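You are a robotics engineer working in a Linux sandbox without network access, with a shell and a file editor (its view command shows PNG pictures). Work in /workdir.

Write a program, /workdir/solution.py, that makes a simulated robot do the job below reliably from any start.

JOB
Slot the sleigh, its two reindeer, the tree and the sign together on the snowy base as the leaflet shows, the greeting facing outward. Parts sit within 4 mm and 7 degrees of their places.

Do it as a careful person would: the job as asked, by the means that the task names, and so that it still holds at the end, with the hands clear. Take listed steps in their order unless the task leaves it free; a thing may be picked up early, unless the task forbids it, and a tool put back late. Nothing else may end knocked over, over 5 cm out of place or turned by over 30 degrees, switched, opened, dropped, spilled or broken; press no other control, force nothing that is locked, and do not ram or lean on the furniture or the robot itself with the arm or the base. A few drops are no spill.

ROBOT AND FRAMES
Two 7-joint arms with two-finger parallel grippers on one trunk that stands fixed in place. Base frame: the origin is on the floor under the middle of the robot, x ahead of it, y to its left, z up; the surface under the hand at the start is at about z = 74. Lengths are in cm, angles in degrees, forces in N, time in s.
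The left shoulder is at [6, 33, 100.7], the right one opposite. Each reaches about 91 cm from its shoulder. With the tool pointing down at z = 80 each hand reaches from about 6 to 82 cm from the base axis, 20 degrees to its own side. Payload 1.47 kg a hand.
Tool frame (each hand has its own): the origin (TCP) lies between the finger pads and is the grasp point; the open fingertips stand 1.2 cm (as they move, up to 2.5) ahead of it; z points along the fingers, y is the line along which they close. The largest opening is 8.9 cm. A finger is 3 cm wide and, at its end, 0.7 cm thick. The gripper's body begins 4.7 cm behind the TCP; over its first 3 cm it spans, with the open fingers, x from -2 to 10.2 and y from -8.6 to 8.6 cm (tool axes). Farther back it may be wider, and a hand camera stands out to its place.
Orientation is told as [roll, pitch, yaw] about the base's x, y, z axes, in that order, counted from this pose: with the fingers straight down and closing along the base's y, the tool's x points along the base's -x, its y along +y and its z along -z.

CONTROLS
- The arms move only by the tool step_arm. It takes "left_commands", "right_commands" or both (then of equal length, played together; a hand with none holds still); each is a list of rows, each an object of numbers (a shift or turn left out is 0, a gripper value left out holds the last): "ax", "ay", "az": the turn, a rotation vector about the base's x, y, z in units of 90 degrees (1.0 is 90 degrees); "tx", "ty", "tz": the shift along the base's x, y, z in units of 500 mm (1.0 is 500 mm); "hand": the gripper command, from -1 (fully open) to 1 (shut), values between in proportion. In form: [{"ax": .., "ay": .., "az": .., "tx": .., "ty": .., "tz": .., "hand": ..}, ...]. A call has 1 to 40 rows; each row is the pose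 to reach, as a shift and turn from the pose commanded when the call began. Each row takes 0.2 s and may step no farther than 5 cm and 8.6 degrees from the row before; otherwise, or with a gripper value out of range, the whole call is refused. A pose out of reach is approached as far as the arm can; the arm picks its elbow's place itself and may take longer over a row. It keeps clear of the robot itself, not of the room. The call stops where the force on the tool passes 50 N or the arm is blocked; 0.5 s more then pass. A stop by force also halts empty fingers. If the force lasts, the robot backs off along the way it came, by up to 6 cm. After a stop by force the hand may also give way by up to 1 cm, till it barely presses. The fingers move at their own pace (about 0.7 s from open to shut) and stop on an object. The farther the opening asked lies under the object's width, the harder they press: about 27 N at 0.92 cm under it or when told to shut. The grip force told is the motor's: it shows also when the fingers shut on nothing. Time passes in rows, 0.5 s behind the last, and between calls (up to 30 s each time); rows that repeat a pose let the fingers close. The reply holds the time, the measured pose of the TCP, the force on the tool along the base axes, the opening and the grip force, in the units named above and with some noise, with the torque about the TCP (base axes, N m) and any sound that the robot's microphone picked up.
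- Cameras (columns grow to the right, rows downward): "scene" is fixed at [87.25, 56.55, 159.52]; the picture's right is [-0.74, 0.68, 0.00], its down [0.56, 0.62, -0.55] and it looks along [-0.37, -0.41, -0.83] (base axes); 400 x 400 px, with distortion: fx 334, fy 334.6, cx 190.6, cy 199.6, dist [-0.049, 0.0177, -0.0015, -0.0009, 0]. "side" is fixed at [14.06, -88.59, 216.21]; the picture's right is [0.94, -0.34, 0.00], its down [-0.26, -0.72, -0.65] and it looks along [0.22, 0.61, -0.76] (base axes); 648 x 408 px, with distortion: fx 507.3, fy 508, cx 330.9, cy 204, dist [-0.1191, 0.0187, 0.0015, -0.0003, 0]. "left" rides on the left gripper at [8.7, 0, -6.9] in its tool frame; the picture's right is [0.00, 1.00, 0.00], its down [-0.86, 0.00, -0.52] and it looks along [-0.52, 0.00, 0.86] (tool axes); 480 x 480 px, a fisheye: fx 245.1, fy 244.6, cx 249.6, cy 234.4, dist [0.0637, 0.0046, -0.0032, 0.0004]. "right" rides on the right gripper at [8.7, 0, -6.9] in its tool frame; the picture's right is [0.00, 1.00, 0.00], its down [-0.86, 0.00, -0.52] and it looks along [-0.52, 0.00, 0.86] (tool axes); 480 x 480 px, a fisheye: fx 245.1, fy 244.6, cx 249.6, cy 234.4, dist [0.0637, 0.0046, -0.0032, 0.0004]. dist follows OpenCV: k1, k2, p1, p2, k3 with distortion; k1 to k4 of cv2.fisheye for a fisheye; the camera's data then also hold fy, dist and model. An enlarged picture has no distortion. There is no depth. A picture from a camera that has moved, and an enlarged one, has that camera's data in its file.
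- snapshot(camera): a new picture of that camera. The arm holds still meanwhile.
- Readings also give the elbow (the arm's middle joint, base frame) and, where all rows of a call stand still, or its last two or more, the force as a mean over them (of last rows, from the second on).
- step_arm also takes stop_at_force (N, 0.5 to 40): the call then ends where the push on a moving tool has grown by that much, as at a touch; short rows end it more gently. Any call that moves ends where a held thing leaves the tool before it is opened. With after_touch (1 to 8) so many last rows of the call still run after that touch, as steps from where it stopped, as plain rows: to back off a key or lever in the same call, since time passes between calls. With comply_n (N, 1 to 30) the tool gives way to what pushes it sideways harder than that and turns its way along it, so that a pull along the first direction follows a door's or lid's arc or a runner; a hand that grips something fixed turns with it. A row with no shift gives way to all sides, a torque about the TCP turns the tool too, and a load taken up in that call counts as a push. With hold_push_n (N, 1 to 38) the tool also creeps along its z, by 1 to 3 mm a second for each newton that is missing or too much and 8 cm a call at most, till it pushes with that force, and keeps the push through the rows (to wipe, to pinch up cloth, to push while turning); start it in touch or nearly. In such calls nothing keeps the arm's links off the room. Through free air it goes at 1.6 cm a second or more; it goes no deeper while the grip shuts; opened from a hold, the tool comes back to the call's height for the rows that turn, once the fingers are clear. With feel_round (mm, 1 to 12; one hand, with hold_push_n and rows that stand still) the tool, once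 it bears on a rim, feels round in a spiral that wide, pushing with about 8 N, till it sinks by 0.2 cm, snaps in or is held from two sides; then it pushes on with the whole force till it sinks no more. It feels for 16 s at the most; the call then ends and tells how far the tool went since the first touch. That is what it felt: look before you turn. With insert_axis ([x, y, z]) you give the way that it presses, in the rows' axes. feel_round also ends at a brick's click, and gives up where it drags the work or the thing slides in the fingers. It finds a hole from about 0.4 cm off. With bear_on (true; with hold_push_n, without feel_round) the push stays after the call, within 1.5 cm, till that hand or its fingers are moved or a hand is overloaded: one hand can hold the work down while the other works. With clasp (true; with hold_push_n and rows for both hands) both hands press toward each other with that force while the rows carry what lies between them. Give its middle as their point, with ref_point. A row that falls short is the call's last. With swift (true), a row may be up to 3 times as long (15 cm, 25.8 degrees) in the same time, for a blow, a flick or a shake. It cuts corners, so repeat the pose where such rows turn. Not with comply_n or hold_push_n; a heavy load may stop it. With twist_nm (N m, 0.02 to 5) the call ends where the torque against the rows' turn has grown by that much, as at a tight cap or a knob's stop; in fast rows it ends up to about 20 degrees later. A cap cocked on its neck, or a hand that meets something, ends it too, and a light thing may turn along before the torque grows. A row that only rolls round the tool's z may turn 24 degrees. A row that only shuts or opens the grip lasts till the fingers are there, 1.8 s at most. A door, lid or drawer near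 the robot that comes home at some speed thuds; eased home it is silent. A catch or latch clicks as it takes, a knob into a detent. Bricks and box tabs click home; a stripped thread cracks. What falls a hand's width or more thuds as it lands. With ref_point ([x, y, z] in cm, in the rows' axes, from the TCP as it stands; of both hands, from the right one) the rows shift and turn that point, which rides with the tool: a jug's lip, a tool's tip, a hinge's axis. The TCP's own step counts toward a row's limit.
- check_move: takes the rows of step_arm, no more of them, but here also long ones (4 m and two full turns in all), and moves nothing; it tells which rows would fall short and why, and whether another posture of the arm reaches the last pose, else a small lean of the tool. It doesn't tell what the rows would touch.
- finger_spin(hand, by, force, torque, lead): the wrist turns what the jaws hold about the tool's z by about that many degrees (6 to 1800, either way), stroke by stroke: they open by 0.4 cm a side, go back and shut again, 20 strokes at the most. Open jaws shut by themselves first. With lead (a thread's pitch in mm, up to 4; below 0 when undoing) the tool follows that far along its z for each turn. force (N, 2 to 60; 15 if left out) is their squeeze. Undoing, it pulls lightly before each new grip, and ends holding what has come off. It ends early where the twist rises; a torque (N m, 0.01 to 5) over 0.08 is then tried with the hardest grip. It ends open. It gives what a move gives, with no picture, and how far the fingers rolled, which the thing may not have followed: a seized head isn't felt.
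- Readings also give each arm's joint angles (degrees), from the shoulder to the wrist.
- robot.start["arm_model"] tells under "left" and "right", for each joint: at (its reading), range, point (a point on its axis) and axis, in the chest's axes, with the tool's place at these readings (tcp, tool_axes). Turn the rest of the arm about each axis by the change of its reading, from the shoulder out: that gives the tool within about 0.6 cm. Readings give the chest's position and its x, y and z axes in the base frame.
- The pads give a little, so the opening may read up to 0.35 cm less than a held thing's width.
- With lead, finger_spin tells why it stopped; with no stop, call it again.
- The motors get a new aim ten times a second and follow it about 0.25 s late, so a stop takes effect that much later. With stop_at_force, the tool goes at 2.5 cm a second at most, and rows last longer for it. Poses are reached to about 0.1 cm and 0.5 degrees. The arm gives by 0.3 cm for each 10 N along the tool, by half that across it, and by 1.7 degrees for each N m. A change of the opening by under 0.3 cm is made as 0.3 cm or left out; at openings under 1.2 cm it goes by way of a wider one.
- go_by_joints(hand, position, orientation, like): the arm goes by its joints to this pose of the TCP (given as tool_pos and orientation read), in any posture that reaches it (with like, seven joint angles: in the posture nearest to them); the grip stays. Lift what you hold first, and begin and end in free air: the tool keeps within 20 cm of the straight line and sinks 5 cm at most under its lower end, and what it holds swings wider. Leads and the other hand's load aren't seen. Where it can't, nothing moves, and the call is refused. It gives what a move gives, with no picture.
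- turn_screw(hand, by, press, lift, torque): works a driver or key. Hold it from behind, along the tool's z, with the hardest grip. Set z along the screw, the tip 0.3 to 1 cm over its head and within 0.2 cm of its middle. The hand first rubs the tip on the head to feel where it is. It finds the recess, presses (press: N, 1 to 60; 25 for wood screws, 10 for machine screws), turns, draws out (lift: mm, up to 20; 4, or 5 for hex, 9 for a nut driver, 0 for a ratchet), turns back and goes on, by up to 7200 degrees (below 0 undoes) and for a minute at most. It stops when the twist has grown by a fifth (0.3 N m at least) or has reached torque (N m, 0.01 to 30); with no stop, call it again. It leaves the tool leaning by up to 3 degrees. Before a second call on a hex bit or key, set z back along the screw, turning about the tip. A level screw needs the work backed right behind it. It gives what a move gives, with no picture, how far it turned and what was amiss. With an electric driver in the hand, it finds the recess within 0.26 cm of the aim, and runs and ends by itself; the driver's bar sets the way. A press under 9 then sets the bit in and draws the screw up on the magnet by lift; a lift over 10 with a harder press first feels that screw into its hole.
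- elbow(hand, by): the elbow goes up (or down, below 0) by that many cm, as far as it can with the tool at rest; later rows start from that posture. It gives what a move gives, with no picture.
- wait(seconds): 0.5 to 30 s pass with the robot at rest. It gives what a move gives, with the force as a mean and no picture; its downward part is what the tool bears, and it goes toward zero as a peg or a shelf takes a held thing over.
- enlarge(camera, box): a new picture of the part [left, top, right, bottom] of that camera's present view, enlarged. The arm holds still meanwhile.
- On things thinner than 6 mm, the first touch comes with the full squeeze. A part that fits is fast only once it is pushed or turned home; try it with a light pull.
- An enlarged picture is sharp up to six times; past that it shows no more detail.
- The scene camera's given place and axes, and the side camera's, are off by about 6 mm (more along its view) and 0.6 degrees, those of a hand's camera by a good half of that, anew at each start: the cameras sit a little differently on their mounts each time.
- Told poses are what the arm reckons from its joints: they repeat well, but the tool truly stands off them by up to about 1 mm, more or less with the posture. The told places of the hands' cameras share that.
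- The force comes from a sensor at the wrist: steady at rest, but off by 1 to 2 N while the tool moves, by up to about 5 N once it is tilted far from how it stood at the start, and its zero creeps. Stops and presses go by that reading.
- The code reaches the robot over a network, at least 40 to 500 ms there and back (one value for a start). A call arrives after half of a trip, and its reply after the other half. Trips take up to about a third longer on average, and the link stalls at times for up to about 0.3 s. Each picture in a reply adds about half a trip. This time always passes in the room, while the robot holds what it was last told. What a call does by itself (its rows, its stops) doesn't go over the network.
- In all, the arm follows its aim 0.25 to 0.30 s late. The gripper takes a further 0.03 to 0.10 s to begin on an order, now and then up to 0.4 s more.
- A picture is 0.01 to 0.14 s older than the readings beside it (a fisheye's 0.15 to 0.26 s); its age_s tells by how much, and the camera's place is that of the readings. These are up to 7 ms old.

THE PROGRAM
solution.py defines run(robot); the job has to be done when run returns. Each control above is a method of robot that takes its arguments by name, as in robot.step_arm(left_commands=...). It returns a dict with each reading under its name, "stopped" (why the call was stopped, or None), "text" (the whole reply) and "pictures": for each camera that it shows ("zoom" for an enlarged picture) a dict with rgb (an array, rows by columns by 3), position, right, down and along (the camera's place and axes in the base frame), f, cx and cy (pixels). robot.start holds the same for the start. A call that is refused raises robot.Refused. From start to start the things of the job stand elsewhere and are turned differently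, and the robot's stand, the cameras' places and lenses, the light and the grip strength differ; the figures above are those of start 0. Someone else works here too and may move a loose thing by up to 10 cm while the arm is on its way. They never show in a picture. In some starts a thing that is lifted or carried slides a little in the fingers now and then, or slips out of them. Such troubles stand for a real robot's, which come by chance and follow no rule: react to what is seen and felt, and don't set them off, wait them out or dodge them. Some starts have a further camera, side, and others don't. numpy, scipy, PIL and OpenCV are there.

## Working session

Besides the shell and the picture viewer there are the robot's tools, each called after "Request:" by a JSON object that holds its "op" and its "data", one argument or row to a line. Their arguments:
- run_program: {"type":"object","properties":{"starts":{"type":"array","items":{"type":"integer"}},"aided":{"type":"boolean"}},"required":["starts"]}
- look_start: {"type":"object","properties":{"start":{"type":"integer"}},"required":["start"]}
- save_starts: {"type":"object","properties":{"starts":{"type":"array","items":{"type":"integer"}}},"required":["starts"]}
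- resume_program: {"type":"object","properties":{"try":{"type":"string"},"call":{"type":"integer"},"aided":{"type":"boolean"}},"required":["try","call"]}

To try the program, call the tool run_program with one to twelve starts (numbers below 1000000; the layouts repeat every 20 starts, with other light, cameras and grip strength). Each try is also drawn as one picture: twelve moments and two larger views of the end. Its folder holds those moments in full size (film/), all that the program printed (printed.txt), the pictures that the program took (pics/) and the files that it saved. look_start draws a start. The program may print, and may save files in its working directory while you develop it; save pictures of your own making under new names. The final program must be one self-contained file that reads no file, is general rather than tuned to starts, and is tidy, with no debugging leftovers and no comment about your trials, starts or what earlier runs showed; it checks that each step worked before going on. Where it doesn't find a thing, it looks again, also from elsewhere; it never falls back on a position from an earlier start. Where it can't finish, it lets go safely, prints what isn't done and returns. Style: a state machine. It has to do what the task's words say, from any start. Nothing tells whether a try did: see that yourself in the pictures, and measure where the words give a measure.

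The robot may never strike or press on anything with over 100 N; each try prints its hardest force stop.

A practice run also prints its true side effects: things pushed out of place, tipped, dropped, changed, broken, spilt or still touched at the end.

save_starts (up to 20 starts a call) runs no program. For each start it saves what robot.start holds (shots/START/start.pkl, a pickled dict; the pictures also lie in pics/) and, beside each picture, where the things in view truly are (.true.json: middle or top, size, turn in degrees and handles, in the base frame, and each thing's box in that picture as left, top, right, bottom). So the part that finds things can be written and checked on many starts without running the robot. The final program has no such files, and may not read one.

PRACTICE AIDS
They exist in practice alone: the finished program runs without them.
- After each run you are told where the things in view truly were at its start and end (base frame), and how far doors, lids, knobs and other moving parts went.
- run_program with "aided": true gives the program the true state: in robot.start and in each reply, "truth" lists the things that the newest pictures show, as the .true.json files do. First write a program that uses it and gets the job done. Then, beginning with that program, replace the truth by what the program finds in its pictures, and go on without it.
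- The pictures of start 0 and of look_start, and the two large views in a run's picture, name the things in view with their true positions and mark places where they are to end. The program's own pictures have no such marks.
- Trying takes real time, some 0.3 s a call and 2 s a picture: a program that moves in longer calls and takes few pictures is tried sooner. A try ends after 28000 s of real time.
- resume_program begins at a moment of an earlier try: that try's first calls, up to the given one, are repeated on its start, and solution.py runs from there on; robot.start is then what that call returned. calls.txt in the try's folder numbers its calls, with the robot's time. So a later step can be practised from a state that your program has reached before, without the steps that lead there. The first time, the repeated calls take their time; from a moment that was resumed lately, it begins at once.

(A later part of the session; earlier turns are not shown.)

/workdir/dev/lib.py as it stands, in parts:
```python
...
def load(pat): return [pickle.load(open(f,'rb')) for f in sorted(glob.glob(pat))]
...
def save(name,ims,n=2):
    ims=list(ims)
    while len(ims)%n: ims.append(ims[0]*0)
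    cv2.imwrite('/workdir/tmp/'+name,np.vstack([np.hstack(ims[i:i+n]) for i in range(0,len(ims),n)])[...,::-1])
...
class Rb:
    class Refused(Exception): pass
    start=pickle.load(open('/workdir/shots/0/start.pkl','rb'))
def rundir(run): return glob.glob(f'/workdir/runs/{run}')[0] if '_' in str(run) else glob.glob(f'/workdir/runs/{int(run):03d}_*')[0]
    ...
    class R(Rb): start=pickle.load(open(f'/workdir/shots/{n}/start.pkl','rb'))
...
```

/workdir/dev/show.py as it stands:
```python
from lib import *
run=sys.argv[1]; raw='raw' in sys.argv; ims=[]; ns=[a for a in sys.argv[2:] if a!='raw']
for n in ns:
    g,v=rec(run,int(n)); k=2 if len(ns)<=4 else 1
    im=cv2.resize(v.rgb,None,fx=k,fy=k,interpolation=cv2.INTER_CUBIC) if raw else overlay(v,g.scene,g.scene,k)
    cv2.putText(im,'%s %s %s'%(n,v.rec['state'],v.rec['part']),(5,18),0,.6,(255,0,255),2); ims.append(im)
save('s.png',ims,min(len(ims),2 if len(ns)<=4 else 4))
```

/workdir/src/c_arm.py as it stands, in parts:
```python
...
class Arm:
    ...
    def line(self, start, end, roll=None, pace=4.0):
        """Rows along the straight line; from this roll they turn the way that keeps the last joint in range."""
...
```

```bash
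cd /workdir; L=runs/022_start41/log.txt; grep -n "TROUBLE stopped in row 5\|TROUBLE stopped in row 9" $L; n=$(grep -n "TROUBLE stopped in row 5" $L | head -1 | cut -d: -f1); sed -n "$((n-12)),$((n+1))p" $L | cut -c1-260; grep -n "fit locate" $L | cut -c1-70 | awk '{print $2,$5,$6,$7,$8,$9,$10}' | uniq -f1 | head -40
```

```text
688: 748.8 TROUBLE stopped in row 5 (right hand): the force on the tool changed by as much as was asked; the commanded pose now lies on the row's line, as far along as the tool got
718: 795.8 TROUBLE stopped in row 5 (right hand): the force on the tool changed by as much as was asked; the commanded pose now lies on the row's line, as far along as the tool got
930:1092.9 TROUBLE stopped in row 9 (right hand): the force on the tool passed its limit at 50 N (the readings are from after the stop); the commanded pose is now the measured one
 729.4    cpu 5 s
 729.4    TRUE body [-0.4  6.9 10.4] [65.2, -9.5, 81.0] 22.0 90 [78.4, 83.7] model 74.0 74.3
 729.4    found [ 69.36 -19.07  74.15] slope 0 up [-0.44  0.9  -0.  ] on None
 729.4 CHOOSE ('body', 12) #327
 729.4    plan right w 2.43 relay at [-1.38  2.33  1.21] z [ 0. -1.  0.] y [-0. -0. -1.] tilt 0
 729.4 APPROACH ('body', 12) #327
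 739.3    right 18  [ 69.29 -15.67  89.87] tilt 0 j [-10  49  44  68 -33  75   5] r-10 w 3.4 F [-1.2  0.3  0.5]  
 739.3    TRUE body [-0.4  6.9 10.4] [65.2, -9.5, 81.0] 22.0 90 [78.4, 83.7] model 74.0 74.3
 739.3 GRIP ('body', 12) #328
 741.3    right 6  [ 71.23 -19.74  87.06] tilt 0 j [-13  53  43  66 -35  74   2] r-14 w 3.4 F [-0.7  0.2  0. ]  
 747.0    right 31 {'stop_at_force': 5} [ 71.28 -19.66  79.09] tilt 0 j [-13  58  40  71 -37  64   4] r-14 w 3.4 F [-1.3 -0.2  0.4]  ['stopped in row 24 (right hand): FORCE; the commanded pose now lies on ']
 748.8    right 11 {'stop_at_force': 5} [ 71.16 -19.75  78.9 ] tilt 0 j [-13  58  40  71 -37  64   3] r-14 w 3.4 F [-0.7  0.   0. ]  ['stopped in row 5 (right hand): FORCE; the commanded pose now lies on t']
 748.8 TROUBLE stopped in row 5 (right hand): the force on the tool changed by as much as was asked; the commanded pose now lies on the row's line, as far along as the tool got
 748.8 RECOVER ('body', 12) #331
128.5 [14, 15, 16, 17] wall x
379.1 [58, 59, 60, 61] backrest x
584.5 [96, 97, 98, 99] leg x
729.4 [117, 118, 119, 120] body x
776.2 [121, 122, 123, 124] body x
822.9 [125, 126, 127, 128] body x
984.8 [149, 150, 151, 152] antlers x
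fit 154, 155, 156] antlers x [0.11
fit 154, 155, 156] antlers x [
fit 154, 155, 156] antlers x [0.
fit 158, 159, 160] antlers x [-0.03
fit 158, 159, 160] antlers x [-0.01
fit 158, 159, 160] antlers x [
fit 158, 159, 160] antlers x [0.
fit 162, 163, 164] antlers x [-0.09
fit 162, 163, 164] antlers x [
fit 167, 168, 169] short tree x
fit 183, 184, 185] tall tree x
fit 211, 212, 213] antlers x [-0.05
fit 211, 212, 213] antlers x [
fit 211, 212, 213] antlers x [0.
fit 215, 216, 217] antlers x [
fit 215, 216, 217] antlers x [-0.06
fit 215, 216, 217] antlers x [
fit 219, 220, 221] antlers x [
fit 219, 220, 221] antlers x [-0.04
fit 219, 220, 221] antlers x [
fit 219, 220, 221] antlers x [-0.06
fit 219, 220, 221] antlers x [
fit 219, 220, 221] antlers x [-0.01
fit 226, 227, 228] antlers x [-0.07
fit 226, 227, 228] antlers x [-0.02
fit 226, 227, 228] antlers x [-0.05
fit 226, 227, 228] antlers x [
fit 226, 227, 228] antlers x [-0.05
fit 230, 231, 232] antlers x [0.07
fit 230, 231, 232] antlers x [-0.03
fit 230, 231, 232] antlers x [-0.05
fit 230, 231, 232] antlers x [
fit 230, 231, 232] antlers x [-0.34
```

```bash
cd /workdir/dev; export PYTHONDONTWRITEBYTECODE=1; python show.py 022_start41 raw 1 2 3 8
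```

```text
(no output)
```

View /workdir/tmp/s.png

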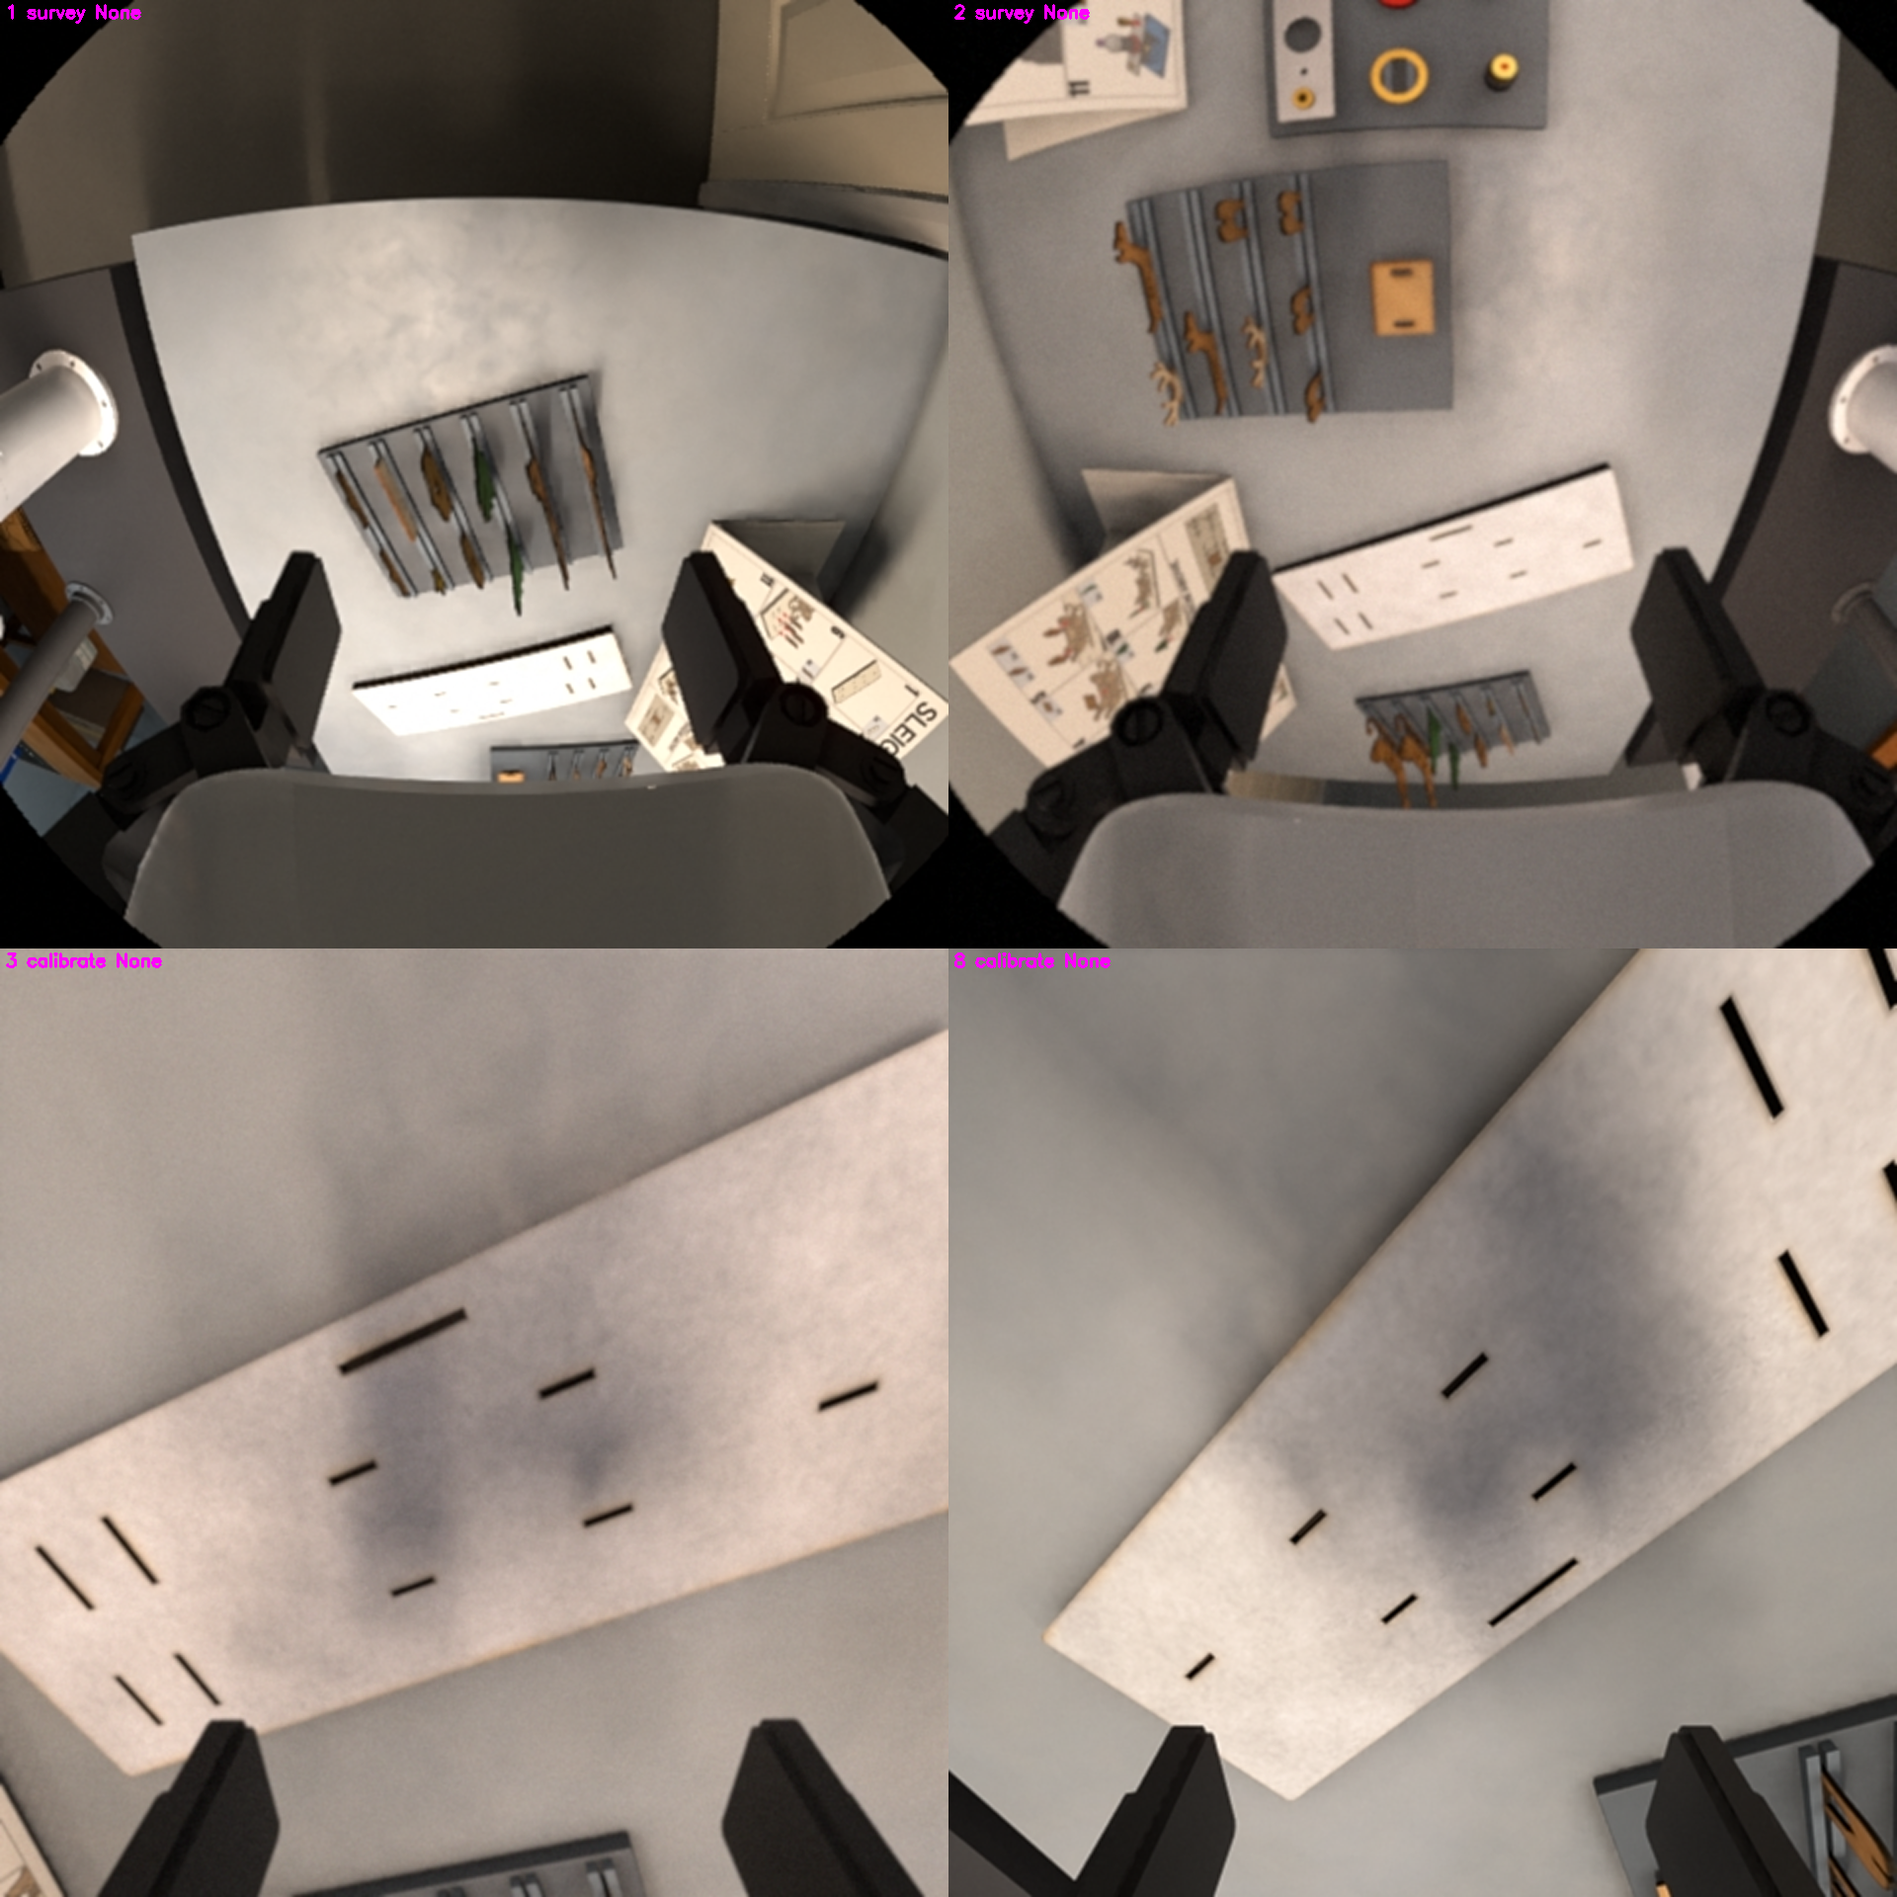

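```bash
cd /workdir/dev; export PYTHONDONTWRITEBYTECODE=1; cat > lf1.py <<'E'
from lib import *
ims=[]
for n in (0,1,2,3):
    st=pickle.load(open(f'/workdir/shots/{n}/start.pkl','rb'))
    for s in('left','right'): ims.append(st['pictures'][s]['rgb'])
save('s.png',ims,4)
E
python lf1.py
```

```text
(no output)
```

View /workdir/tmp/s.png

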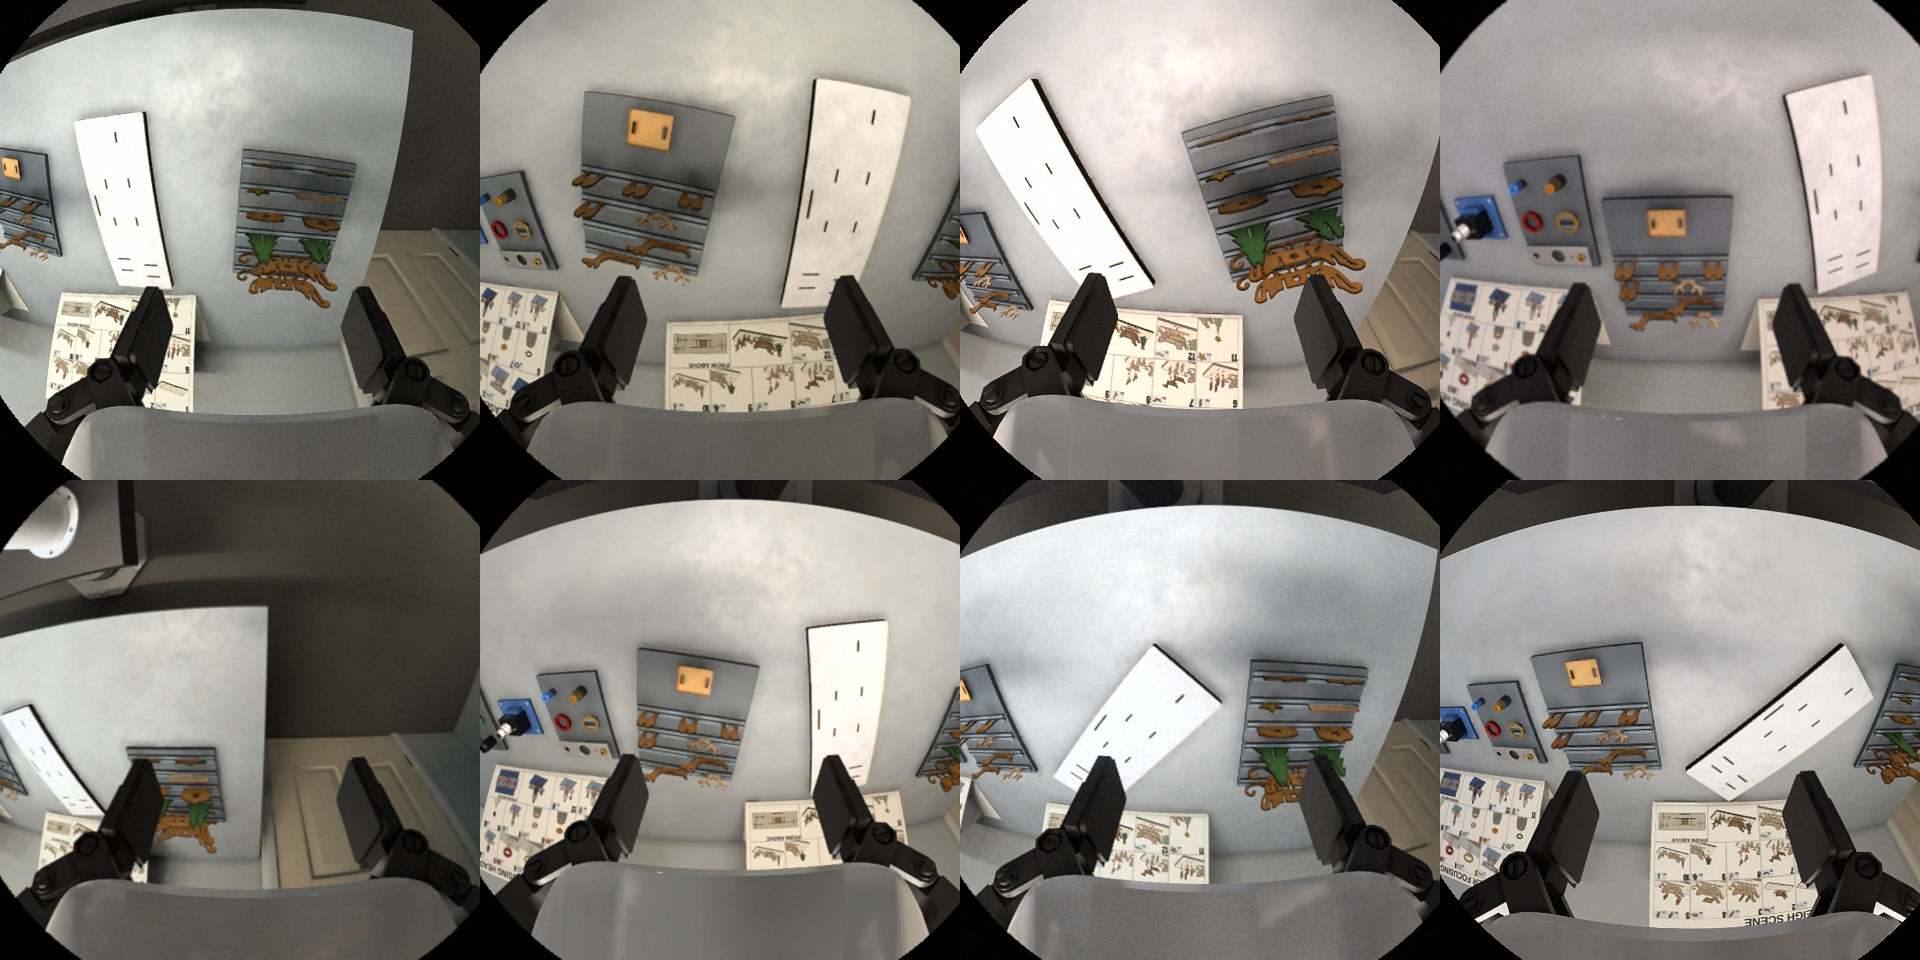

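```bash
cd /workdir/dev; export PYTHONDONTWRITEBYTECODE=1; cat > lf2.py <<'E'
from lib import *
st=pickle.load(open('/workdir/shots/0/start.pkl','rb')); p=st['pictures']['side']
im=cv2.resize(p['rgb'][100:408,360:648],None,fx=4,fy=4,interpolation=cv2.INTER_CUBIC)
for x in range(360,648,20): cv2.putText(im,str(x),((x-360)*4,12),0,.4,(255,0,0)); cv2.line(im,((x-360)*4,14),((x-360)*4,24),(255,0,0))
for y in range(100,408,20): cv2.putText(im,str(y),(12,(y-100)*4+4),0,.4,(255,0,0)); cv2.line(im,(0,(y-100)*4),(10,(y-100)*4),(255,0,0))
save('s.png',[im],1)
E
python lf2.py
```

```text
(no output)
```

View /workdir/tmp/s.png

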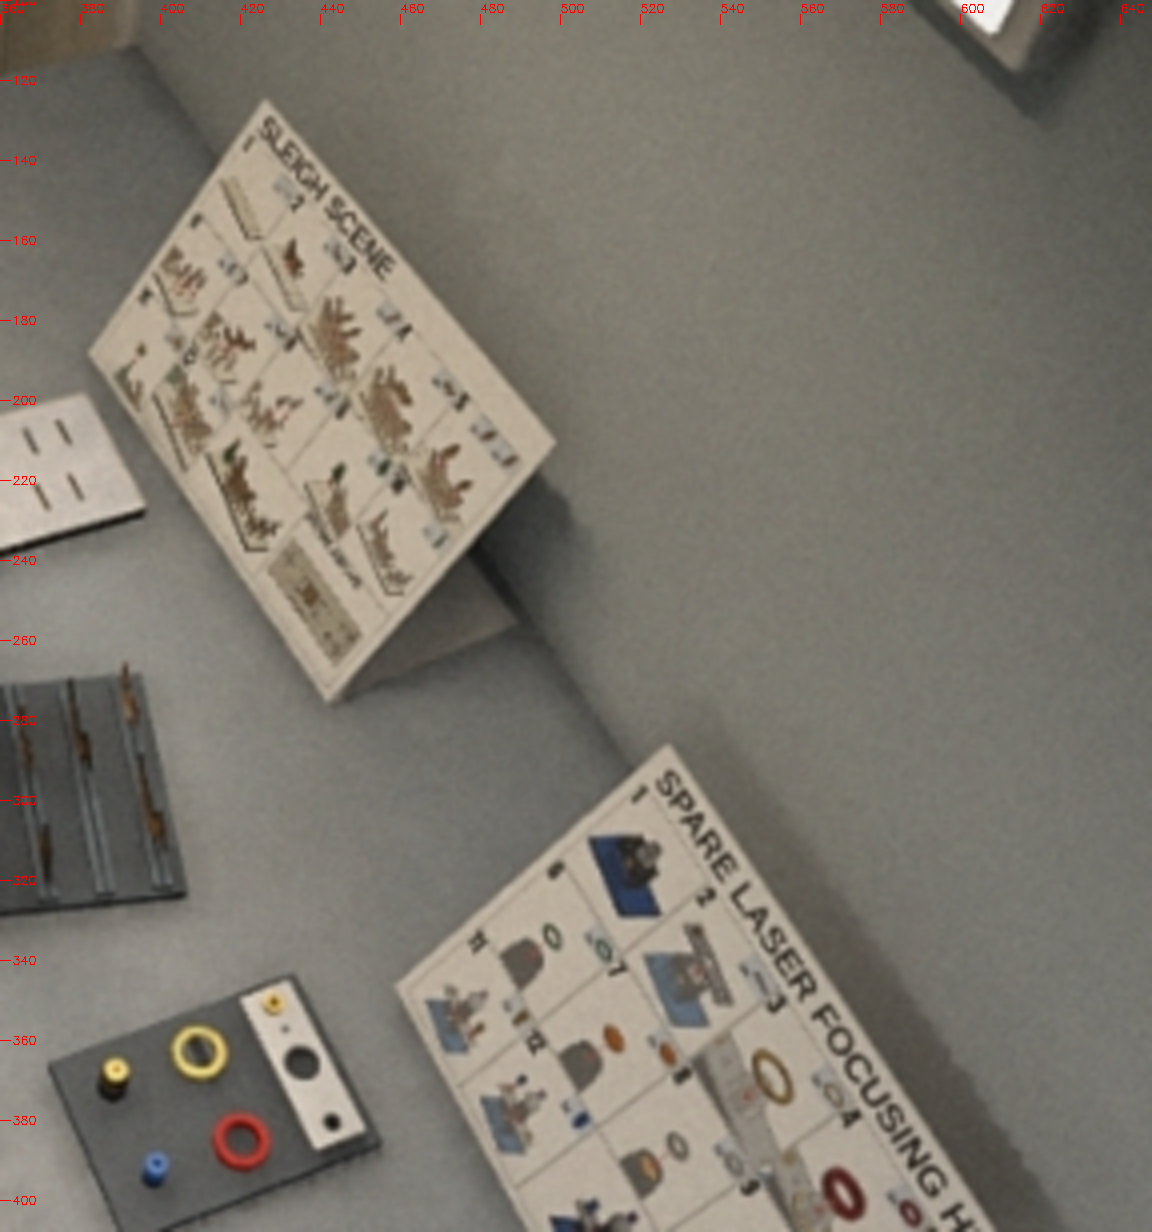

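```bash
cd /workdir/dev; export PYTHONDONTWRITEBYTECODE=1; cat > lf2.py <<'E'
from lib import *
st=pickle.load(open('/workdir/shots/0/start.pkl','rb')); p=st['pictures']['side']
K=np.array([[p['f'],0,p['cx']],[0,p['fy'],p['cy']],[0,0,1]]); R=np.c_[p['right'],p['down'],p['along']]
def ray(u,v):
    q=cv2.undistortPoints(np.array([[[u,v]]],float),K,np.array(p['dist']))[0,0]; return R@np.r_[q,1]
o=np.array(p['position'])
def onz(u,v,z=74): r=ray(u,v); return o+r*(z-o[2])/r[2]
a,b=onz(381.6,187.6),onz(442.1,275.2); print(a,b,np.linalg.norm(a-b))
for (u,v),c in(((426,124.4),a),((498.6,210),b)):
    r=ray(u,v); q=o+r*(c[1]-o[1])/r[1]; print(q,q-c,np.linalg.norm(q-c),np.degrees(np.arctan2(q[2]-c[2],q[0]-c[0])))
print('wall',onz(393,111),onz(518,290),'prop',onz(490,255.5),'other',onz(458.6,346),onz(489,407))
E
python lf2.py
```

```text
[75.625 26.167 74.   ] [ 79.034 -16.458  74.   ] 42.7616007397726
[ 90.209  26.167 101.161] [14.584  0.    27.161] 30.829118739666846 61.76613078749841
[ 92.622 -16.458 102.231] [13.588  0.    28.231] 31.330462639989953 64.29739102432619
wall [98.501 66.099 74.   ] [100.001 -30.308  74.   ] prop [ 98.334 -15.138  74.   ] other [ 72.116 -40.678  74.   ] [ 71.428 -60.24   74.   ]
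```

```bash
cd /workdir; L=runs/022_start42/log.txt; n=$(grep -n "found \[59.04 51.08" $L | head -1 | cut -d: -f1); sed -n "$((n-3)),\$p" $L | grep -v "fit knocked\|fit refit" | awk '/fit locate/{k=$5$6; if(k==last) next; last=k} {print}' | sed -e "s/j \[[^]]*\]//" | cut -c1-170 | head -75; grep slabs $L | tail -3 | cut -c1-250
```

```text
1736.9    fit locate [246, 247, 248, 249] sign x [-0.89 -0.09  0.37 -5.11  3.56 -1.17] sp [0.06 0.02 0.04 0.6  0.7  0.17] share 0.32 725 sup [0.09 0.33 0.3  0.34 0.3  0.3
1736.9    TRUE sign [-0.   0.1 -0.1] [59.1, 51.1, 76.1] -89.0 154 [75.3, 76.9] model 75.3 76.7
1736.9    found [59.04 51.08 76.01] slope 23 up [-0.91 -0.01 -0.41] on left rack
1736.9 CHOOSE ('sign', 18) #763
1736.9 NUDGE ('sign', 18) #763
1749.1    left 12  [61.32 55.81 91.56] tilt 0  r-52 w 0.0 F [ 0.1  0.4 -1.4]  
1751.6    left 9  [61.28 55.75 80.22] tilt 0  r-52 w 0.0 F [ 0.5  0.3 -1.1]  
1754.0    left 9 {'stop_at_force': 5} [61.35 55.77 78.63] tilt 0  r-52 w 0.0 F [ 0.3  0.2 -1.2]  
1756.3    left 12 {'stop_at_force': 2.5} [61.33 55.76 78.51] tilt 0  r-52 w 0.0 F [ 0.6  0.6 -1.4]  ['stopped in row 8 (left hand): FORCE; the commanded pose now lies on 
1759.9    left 15 {'stop_at_force': 7} [58.36 50.57 78.6 ] tilt 0  r-48 w 0.0 F [ 0.1  0.  -1.7]  
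1761.0    left 2  [58.58 50.94 79.58] tilt 0  r-48 w 0.0 F [ 0.1  0.5 -1. ]  
1761.0    cpu 5 s
1761.0 CHOOSE ('sign', 18) #769
1761.0 SEEK ('sign', 18) #769
1762.8    left 6  [58.6  51.   91.56] tilt 0  r-48 w 0.0 F [ 0.2  0.2 -1.6]  
1769.1    left 28  [55.63 46.52 93.2 ] tilt 0  r109 w 8.88 F [ 0.4  0.2 -1.5]  
1772.9    left 15  [56.6  46.46 93.16] tilt 0  r34 w 8.88 F [ 0.5 -0.2 -1.4]  
1776.5    left 14  [56.8  45.62 93.19] tilt 0  r-34 w 8.88 F [ 0.2 -0.1 -1.2]  
1780.3    left 15  [56.   45.13 93.18] tilt 0  r-109 w 8.88 F [ 0.1  0.1 -1.2]  
1780.3    fit locate [250, 251, 252, 253] sign x [  0.15   0.19   0.02 -12.11   0.38   3.76] sp [0.01 0.02 0.   0.59 0.11 0.3 ] share 1.00 895 sup [1. 1. 1. 1. 1. 1.]
1780.3    cpu 4 s
1780.3    TRUE sign [0.1 0.4 0.1] [58.0, 50.9, 75.8] -89.0 167 [75.3, 76.3] model 75.3 75.6
1780.3    found [58.05 50.96 75.45] slope 0 up [-1.   -0.01 -0.  ] on left rack
1780.3 CHOOSE ('sign', 18) #778
1780.3 NUDGE ('sign', 18) #778
1792.2    left 27  [57.66 55.78 91.75] tilt 0  r39 w 0.0 F [ 0.   0.  -1.2]  
1794.0    left 6  [57.97 57.52 91.58] tilt 0  r64 w 0.0 F [ 0.4  0.1 -1.1]  
1796.5    left 9  [57.88 57.53 79.1 ] tilt 0  r64 w 0.0 F [ 0.2  0.3 -0.8]  
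1798.7    left 8 {'stop_at_force': 5} [57.91 57.56 77.87] tilt 0  r64 w 0.0 F [ 0.3  0.  -1. ]  
1800.7    left 12 {'stop_at_force': 2.5} [57.9  57.55 77.71] tilt 0  r64 w 0.0 F [ 0.4  0.2 -0.7]  ['stopped in row 7 (left hand): FORCE; the commanded pose now lies on t
1803.0    left 31 {'stop_at_force': 7} [57.95 55.35 77.81] tilt 0  r67 w 0.0 F [ 0.6  0.3 -1. ]  ['stopped in row 8 (left hand): FORCE; the commanded pose now lies on th'
1804.0    left 2  [57.95 55.78 78.78] tilt 0  r66 w 0.0 F [ 0.5  0.4 -1.1]  
1804.0 CHOOSE ('sign', 18) #785
1804.0 SEEK ('sign', 18) #785
1805.9    left 6  [57.93 55.83 91.55] tilt 0  r65 w 0.0 F [ 0.5  0.2 -1.1]  
1808.3    left 9  [57.61 49.4  93.17] tilt 0  r108 w 8.88 F [ 0.4  0.4 -1. ]  
1812.1    left 15  [58.6  49.42 93.2 ] tilt 0  r34 w 8.88 F [ 0.2  0.  -1.4]  
1815.7    left 14  [58.88 48.55 93.18] tilt 0  r-34 w 8.88 F [ 0.3  0.  -1.2]  
1819.6    left 15  [58.02 48.04 93.19] tilt 0  r-109 w 8.88 F [ 0.9  0.2 -1. ]  
1819.6    fit locate [254, 255, 256, 257] sign x [ 0.15 -0.18  0.03 12.28  0.61 -3.23] sp [0.01 0.02 0.01 0.56 0.12 0.31] share 1.00 873 sup [1. 1. 1. 1. 1. 1.]
1819.6    cpu 5 s
1819.6    TRUE sign [ 0.  0. -0.] [58.1, 49.0, 75.8] -87.0 168 [75.3, 76.3] model 75.3 76.2
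1819.6    found [58.07 49.   75.74] slope 12 up [-0.97 -0.05 -0.22] on left rack
1819.6 CHOOSE ('sign', 18) #794
1819.6 NUDGE ('sign', 18) #794
1832.0    left 27  [57.87 54.58 91.79] tilt 0  r41 w 0.0 F [ 0.7  0.4 -1.2]  
1833.8    left 6  [57.85 55.62 91.53] tilt 0  r66 w 0.0 F [ 0.4  0.  -1.1]  
1836.3    left 9  [57.77 55.64 79.7 ] tilt 0  r66 w 0.0 F [ 0.6  0.1 -1.3]  
1838.7    left 9 {'stop_at_force': 5} [57.79 55.55 77.8 ] tilt 0  r66 w 0.0 F [ 0.6 -0.1 -1.5]  
1840.8    left 12 {'stop_at_force': 2.5} [57.82 55.54 77.68] tilt 0  r66 w 0.0 F [ 1.   0.  -0.8]  ['stopped in row 7 (left hand): FORCE; the commanded pose now lies on t
1842.7    left 6 {'stop_at_force': 7} [57.68 53.96 77.83] tilt 0  r68 w 0.0 F [ 0.6  4.1 -0.7]  
1843.7    left 2  [57.76 53.93 78.76] tilt 0  r67 w 0.0 F [ 0.7  0.5 -1.5]  
1843.7 CHOOSE ('sign', 18) #801
1843.7 SEEK ('sign', 18) #801
1845.5    left 6  [57.71 54.01 91.57] tilt 0  r67 w 0.0 F [ 0.4  0.6 -1.4]  
1847.8    left 8  [57.55 48.03 93.21] tilt 0  r108 w 8.88 F [ 0.7  0.4 -1.1]  
1851.6    left 15  [58.4  48.08 93.2 ] tilt 0  r34 w 8.88 F [ 0.8  0.6 -1.1]  
1855.2    left 14  [58.66 47.17 93.23] tilt 0  r-34 w 8.88 F [ 0.4  0.6 -1.1]  
1859.0    left 15  [57.95 46.65 93.24] tilt 0  r-109 w 8.88 F [ 0.8  0.4 -1. ]  
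1859.0    fit locate [258, 259, 260, 261] sign x [ 0.02 -0.17  0.03 13.84  1.01  0.6 ] sp [0.01 0.02 0.   0.55 0.12 0.31] share 1.00 924 sup [1. 1. 1. 1. 1. 1.]
1859.0    cpu 5 s
1859.0    TRUE sign [ 0. -0. -0.] [58.1, 47.8, 75.8] -86.0 167 [75.3, 76.3] model 75.3 76.3
1859.0    found [58.06 47.82 75.81] slope 13 up [-0.97 -0.07 -0.23] on left rack
1859.0 CHOOSE ('sign', 18) #810
1859.0 NUDGE ('sign', 18) #810
1859.0 POSTPONE ('sign', 18) #810
1859.0 CHOOSE ('sign', 18) #810
1859.0 SEEK ('sign', 18) #810
1870.3    left 27  [57.71 47.96 93.2 ] tilt 0  r47 w 8.88 F [ 0.7  0.4 -1.2]  
1873.3    left 12  [57.57 48.53 93.19] tilt 0  r109 w 8.88 F [ 0.5  0.2 -1.3]  
1877.1    left 15  [58.61 48.42 93.24] tilt 0  r34 w 8.88 F [ 0.7  0.5 -1.1]  
1880.7    left 14  [58.82 47.61 93.21] tilt 0  r-34 w 8.88 F [ 0.7  0.2 -1.4]  
1884.6    left 15  [57.98 47.1  93.17] tilt 0  r-109 w 8.88 F [ 0.6  0.3 -1. ]  
1884.6    fit locate [262, 263, 264, 265] sign x [  0.     0.17   0.02 -12.43   1.48  -1.29] sp [0.01 0.02 0.   0.56 0.12 0.32] share 1.00 822 sup [1. 1. 1. 1. 1. 1.]
1884.6    cpu 5 s
 235.7 slabs [array([45.74,  3.42, 75.61,  4.81]), array([ 62.59,  48.85,  75.25, -89.3 ]), array([ 61.38, -17.78,  75.3 , -99.71])] 24.0
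1985.2 slabs [array([46.66,  3.73, 75.57,  5.24]), array([ 64.81,  46.16,  75.24, -85.65]), array([ 60.89, -17.09,  75.29, -99.68])] 24.0
1985.2 slabs [array([46.66,  3.73, 75.57,  5.24]), array([ 64.81,  46.16,  75.24, -85.65]), array([ 60.89, -17.09,  75.29, -99.68])] 24.0
```

```bash
cd /workdir; cat dev/h_exp.py; cat build.sh; cat dev/mc2.py; grep -n "NUDGE\|SEEK ('antlers" runs/022_start41/log.txt | head -20; grep -n "NUDGE" runs/022_start42/log.txt; head -3 runs/022_start41/calls.txt | cut -c1-200
```

```text
_S['cap'] = 4000
def lay(j, part):
    rig = j.rig; j.part = part; j.plan = plan_direct(rig, part); arm = j.arm
    pick = part.pose @ j.plan.grasp
    arm.other.park(); arm.travel(at_height(beside(arm, pick, 4.5), arm.clear_height(pick)), opening_for(j.plan.width))
    sight(rig, arm, part.rack, part.centre); fit([arm.look(part.centre)], [part], rig.scene, slider(part, (0, 1)), (.5, .1), (1.5, 0))
    j.grip()
    spot = SPOT[0] = free_spot(rig, arm) if SPOT[0] is None else SPOT[0]
    T = tool_at(spot, 90 * -arm.sign, (0, -40 if part.name != 'seat' else 0)); T = shifted(T, (spot - apply(T @ part.local, part.middle)) * [1, 1, 0]); T = raised(T, arm.hang([T]) + .3)
    arm.travel(raised(T, 4)); arm.move(T, pace=1); part.lose(); withdraw(arm, 7)
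    j.seek(); log('LAID', part.name, part.local is not None and (part.centre, part.pose[2, :3] @ part.normal)); return arm
SPOT = [None]
def tool_for(arm, part, A, width, pitch):
    frame = np.eye(4) if part.name == 'seat' else UPRIGHT; opts = []
    for face, yaw, sg in itertools.product((0, 180), (0, 180), (1, -1)):
        lean = pose(turn=(0, face + sg * pitch, 0)); tip = A @ lean
        if pitch:
            corner = max(((s * 1.55, 0, 0) for s in (-1, 1)), key=lambda c: (lean[:3, :3] @ c)[2] * lean[2, 2]); tip = tip @ flat(-corner[0] + .35 * np.sign(corner[0]), 0, 0)
            ahead = (.2 - .35 * abs(lean[2, 0])) / abs(lean[2, 2])
        else: ahead = .2
        g = frame @ tip @ flat(0, 0, ahead - tip_lead(width), yaw); T = part.pose @ g
        if tilt_of(T) < 50: opts.append((arm.strain(T) + abs(arm.roll_at(T) - arm.joints[6]) / 300 - arm.slack(T) / 100, g))
    return min(opts, key=lambda o: o[0])[1]
def trial(j, arm, part, o, pitch, variant):
    rig = j.rig; width = o[3]; g = tool_for(arm, part, o[-1], width, pitch); T = part.pose @ g
    if not has_room(rig, T, width, near(rig.obstacles(), part.centre, 24), .1) and pitch == 0: log('NOROOM', part.name, np.array(o[1:4])); return
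    arm.travel(raised(T, 9) if False else at_height(T, arm.clear_height(T) - 3), opening_for(width))
    arm.follow(arm.line(arm.pose, raised(T, 1), pace=3) + descent(T, .8), stop_at_force=None) if False else arm.follow(arm.line(arm.pose, raised(T, .8), pace=3) + [raised(T, .4), T, T, T])
    hand = float(1 - 2 * (width - 1) / FULL_OPENING); z0 = arm.pose[2, 3] - T[2, 3]
    if variant == 'B':
        arm.follow([raised(T, -.05 * k) for k in range(1, 16)], stop_at_force=2.5)
    if variant == 'C':
        arm.step([{}] * 3, hold_push_n=4, insert_axis=[0, 0, -1]) if False else arm.step([{}] * 3, hold_push_n=4)
    z1 = arm.pose[2, 3] - T[2, 3]
    if variant == 'C': r = rig.call('step_arm', **{arm.side + '_commands': [{}, {'hand': hand}, {}, {}, {}]}, hold_push_n=4); arm.aim = arm.pose
    else: r = rig.call('step_arm', **{arm.side + '_commands': [{'hand': hand}]})
    z2, w2, F = arm.pose[2, 3] - T[2, 3], arm.width, r[arm.side + '_wrist_force']
    if r['stopped']: arm.aim = arm.pose
    s = arm.follow([raised(T, h) for h in (.5, 1, 1.5, 2, 4, 6, 8, 8)]); w3 = arm.width
    ok = abs(w3 - width + .15) < .5
    if ok:
        arm.grip(0); arm.follow([raised(T, 8) @ pose(turn=(0, a, 0)) @ flat(0, 0, 0, a / 2) for a in (7, 14, 7, 0, -7, -14, -7, 0, 0)]); ok = abs(arm.width - width + .15) < .5
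    w4 = arm.width
    log('RESULT', part.name, variant, 'pitch', pitch, 'OK' if ok else 'FAIL', 'ang %d place %.1f w %.2f ov %.2f sl %.2f l %.2f %.2f' % o[1:-1], '| z %.2f %.2f %.2f' % (z0, z1, z2), 'w', w2, w3, w4, 'F', F, r[arm.side + '_grasp_force'], r['stopped'] and r['stopped'][:60])
    if ok: arm.follow([raised(T, h) for h in (6, 4, 2, 1, .6, .5, .5)])
    arm.grip(opening_for(width)); arm.follow(arm.line(arm.pose, at_height(beside(arm, T, 3), T[2, 3] + 13), pace=3), FULL_OPENING if not ok else None)
    m = fit([arm.look(part.centre, 260)], [part], rig.scene, slider(part, (0, 1, 5), part.middle, np.eye(4)), (.5, .5, 8), (.8, .8, 12))
    if m.share() < .75: j.seek()
def dump(j, arm, part):
    rig = j.rig; o = cands(part.name)[0]; g = tool_for(arm, part, o[-1], o[3], 0); T = part.pose @ g
    for k in range(3):
        arm.travel(at_height(T, arm.clear_height(T) - 3), opening_for(o[3])); arm.follow(arm.line(arm.pose, raised(T, .8), pace=3) + [raised(T, .4), T, T, T]); arm.step([{}] * 3, hold_push_n=3); arm.grip(o[3] - 1)
        if abs(arm.width - o[3] + .15) < .5: break
    arm.travel(at_height(shifted(arm.pose, (0, 0, 0)), 92)); arm.travel(tool_at((38, arm.sign * 62, 92), -90 * arm.sign)); arm.grip(8); part.lose()
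def run(robot):
    j = Job(robot); _S['job'] = j; j.stretch(); j.survey(); j.calibrate(); j.calibrate()
    first = abs(robot.start['left_tool_pos'][0] - 43.05) < .05
    for k, picks in ([(7, [(1, 0, 'AAABBBCCC'), (0, 0, 'BC'), (6, 0, 'BC'), (0, 20, 'BC'), (0, 35, 'BC')]), (11, [(i, 0, 'BC') for i in range(6)] + [(0, 20, 'BC'), (1, 20, 'BC'), (0, 35, 'BC')]), (13, [(i, 0, 'BC') for i in range(6)] + [(0, 20, 'BC')]), (4, [(0, 0, 'BC'), (1, 0, 'BC'), (1, 20, 'BC')])] if first else
                     [(15, [(i, 0, 'BC') for i in range(7)] + [(0, 20, 'BC')]), (16, [(i, 0, 'BC') for i in range(6)]), (17, [(i, 0, 'BC') for i in range(4)]), (18, [(i, 0, 'BC') for i in (0, 1, 3)] + [(0, 20, 'BC')]), (0, [(i, 0, 'BC') for i in range(5)] + [(0, 20, 'BC')]), (2, [(i, 0, 'BC') for i in (1, 3)])]):
        part = j.rig.parts[k]
        try:
            arm = lay(j, part); C = cands(part.name)
            for i, pitch, vs in picks:
                for v in vs:
                    try: trial(j, arm, part, C[i], pitch, v)
                    except Trouble as e: log('TROUBLE', e); j.recover(); j.seek()
            dump(j, arm, part)
        except Exception: log('CRASH', traceback.format_exc()); j.recover()
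#!/bin/bash
# ./build.sh: clean;  ./build.sh dev [extra.py ...]: with logging
cd /workdir
python - "$@" <<'Q'
import glob,sys
s='\n\n'.join(open(f).read().rstrip('\n')+'\n' for f in sorted(glob.glob('src/[a-z]_*.py')))
if len(sys.argv)>1:
    s+=open('dev/footer.py').read()
    for f in sys.argv[2:]: s+='\n'+open(f).read()
    s+='\n_wrap_all()\n'
open('solution.py','w').write(s); compile(s,'solution.py','exec')
Q
from mc import *
for seed in eval(sys.argv[1]):
    j,g,p,n,slope=case(seed); print(seed,p.name,p.centre.round(1),'slope %d'%slope,p.parent and p.parent.name,end=': ')
    for it in range(4):
        t=time.time(); pl=plan_direct(g,p) or plan_relay(g,p)
        if pl: print('PLAN w%.1f'%pl.width,'(%.0fs)'%(time.time()-t),'' if pl.goal is not None or plan_meeting(g,pl.arm,p,pl.grasp,pl.width) else 'via table',end=''); break
        t=time.time(); pu=plan_push(g,p)
        if not pu: print('NONE',end=''); break
        a,T,sh=pu; p.attach(None,resting(g,p,shifted(p.pose,sh-.5*unit(sh)))); print('push',a.side,sh[:2].round(1),'tilt %d'%tilt_of(T),'(%.0fs)'%(time.time()-t),end=' > ')
    print(flush=True)
861: 958.1 SEEK ('antlers', 14) #422
879: 984.8 NUDGE ('antlers', 14) #433
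887:1008.4 SEEK ('antlers', 14) #439
903:1028.5 NUDGE ('antlers', 14) #448
911:1054.8 SEEK ('antlers', 14) #454
927:1075.3 NUDGE ('antlers', 14) #463
939:1104.0 SEEK ('antlers', 14) #470
953:1122.0 NUDGE ('antlers', 14) #478
1222:1463.2 SEEK ('antlers', 14) #615
1236:1486.7 NUDGE ('antlers', 14) #624
1245:1518.3 SEEK ('antlers', 14) #630
1262:1537.9 SEEK ('antlers', 13) #639
1309:1603.2 SEEK ('antlers', 14) #661
1342:1659.0 SEEK ('antlers', 14) #678
1376:1706.8 SEEK ('antlers', 14) #697
1408:1755.7 SEEK ('antlers', 14) #715
1440:1805.3 SEEK ('antlers', 14) #733
1044:1208.6 NUDGE ('antlers', 13) #539
1451:1736.9 NUDGE ('sign', 18) #763
1477:1780.3 NUDGE ('sign', 18) #778
1505:1819.6 NUDGE ('sign', 18) #794
1532:1859.0 NUDGE ('sign', 18) #810
1554:1884.6 NUDGE ('sign', 18) #819
1577:1910.8 NUDGE ('sign', 18) #828
1 5.0 s go_by_joints
2 10.3 s go_by_joints
3 12.9 s step_arm
```

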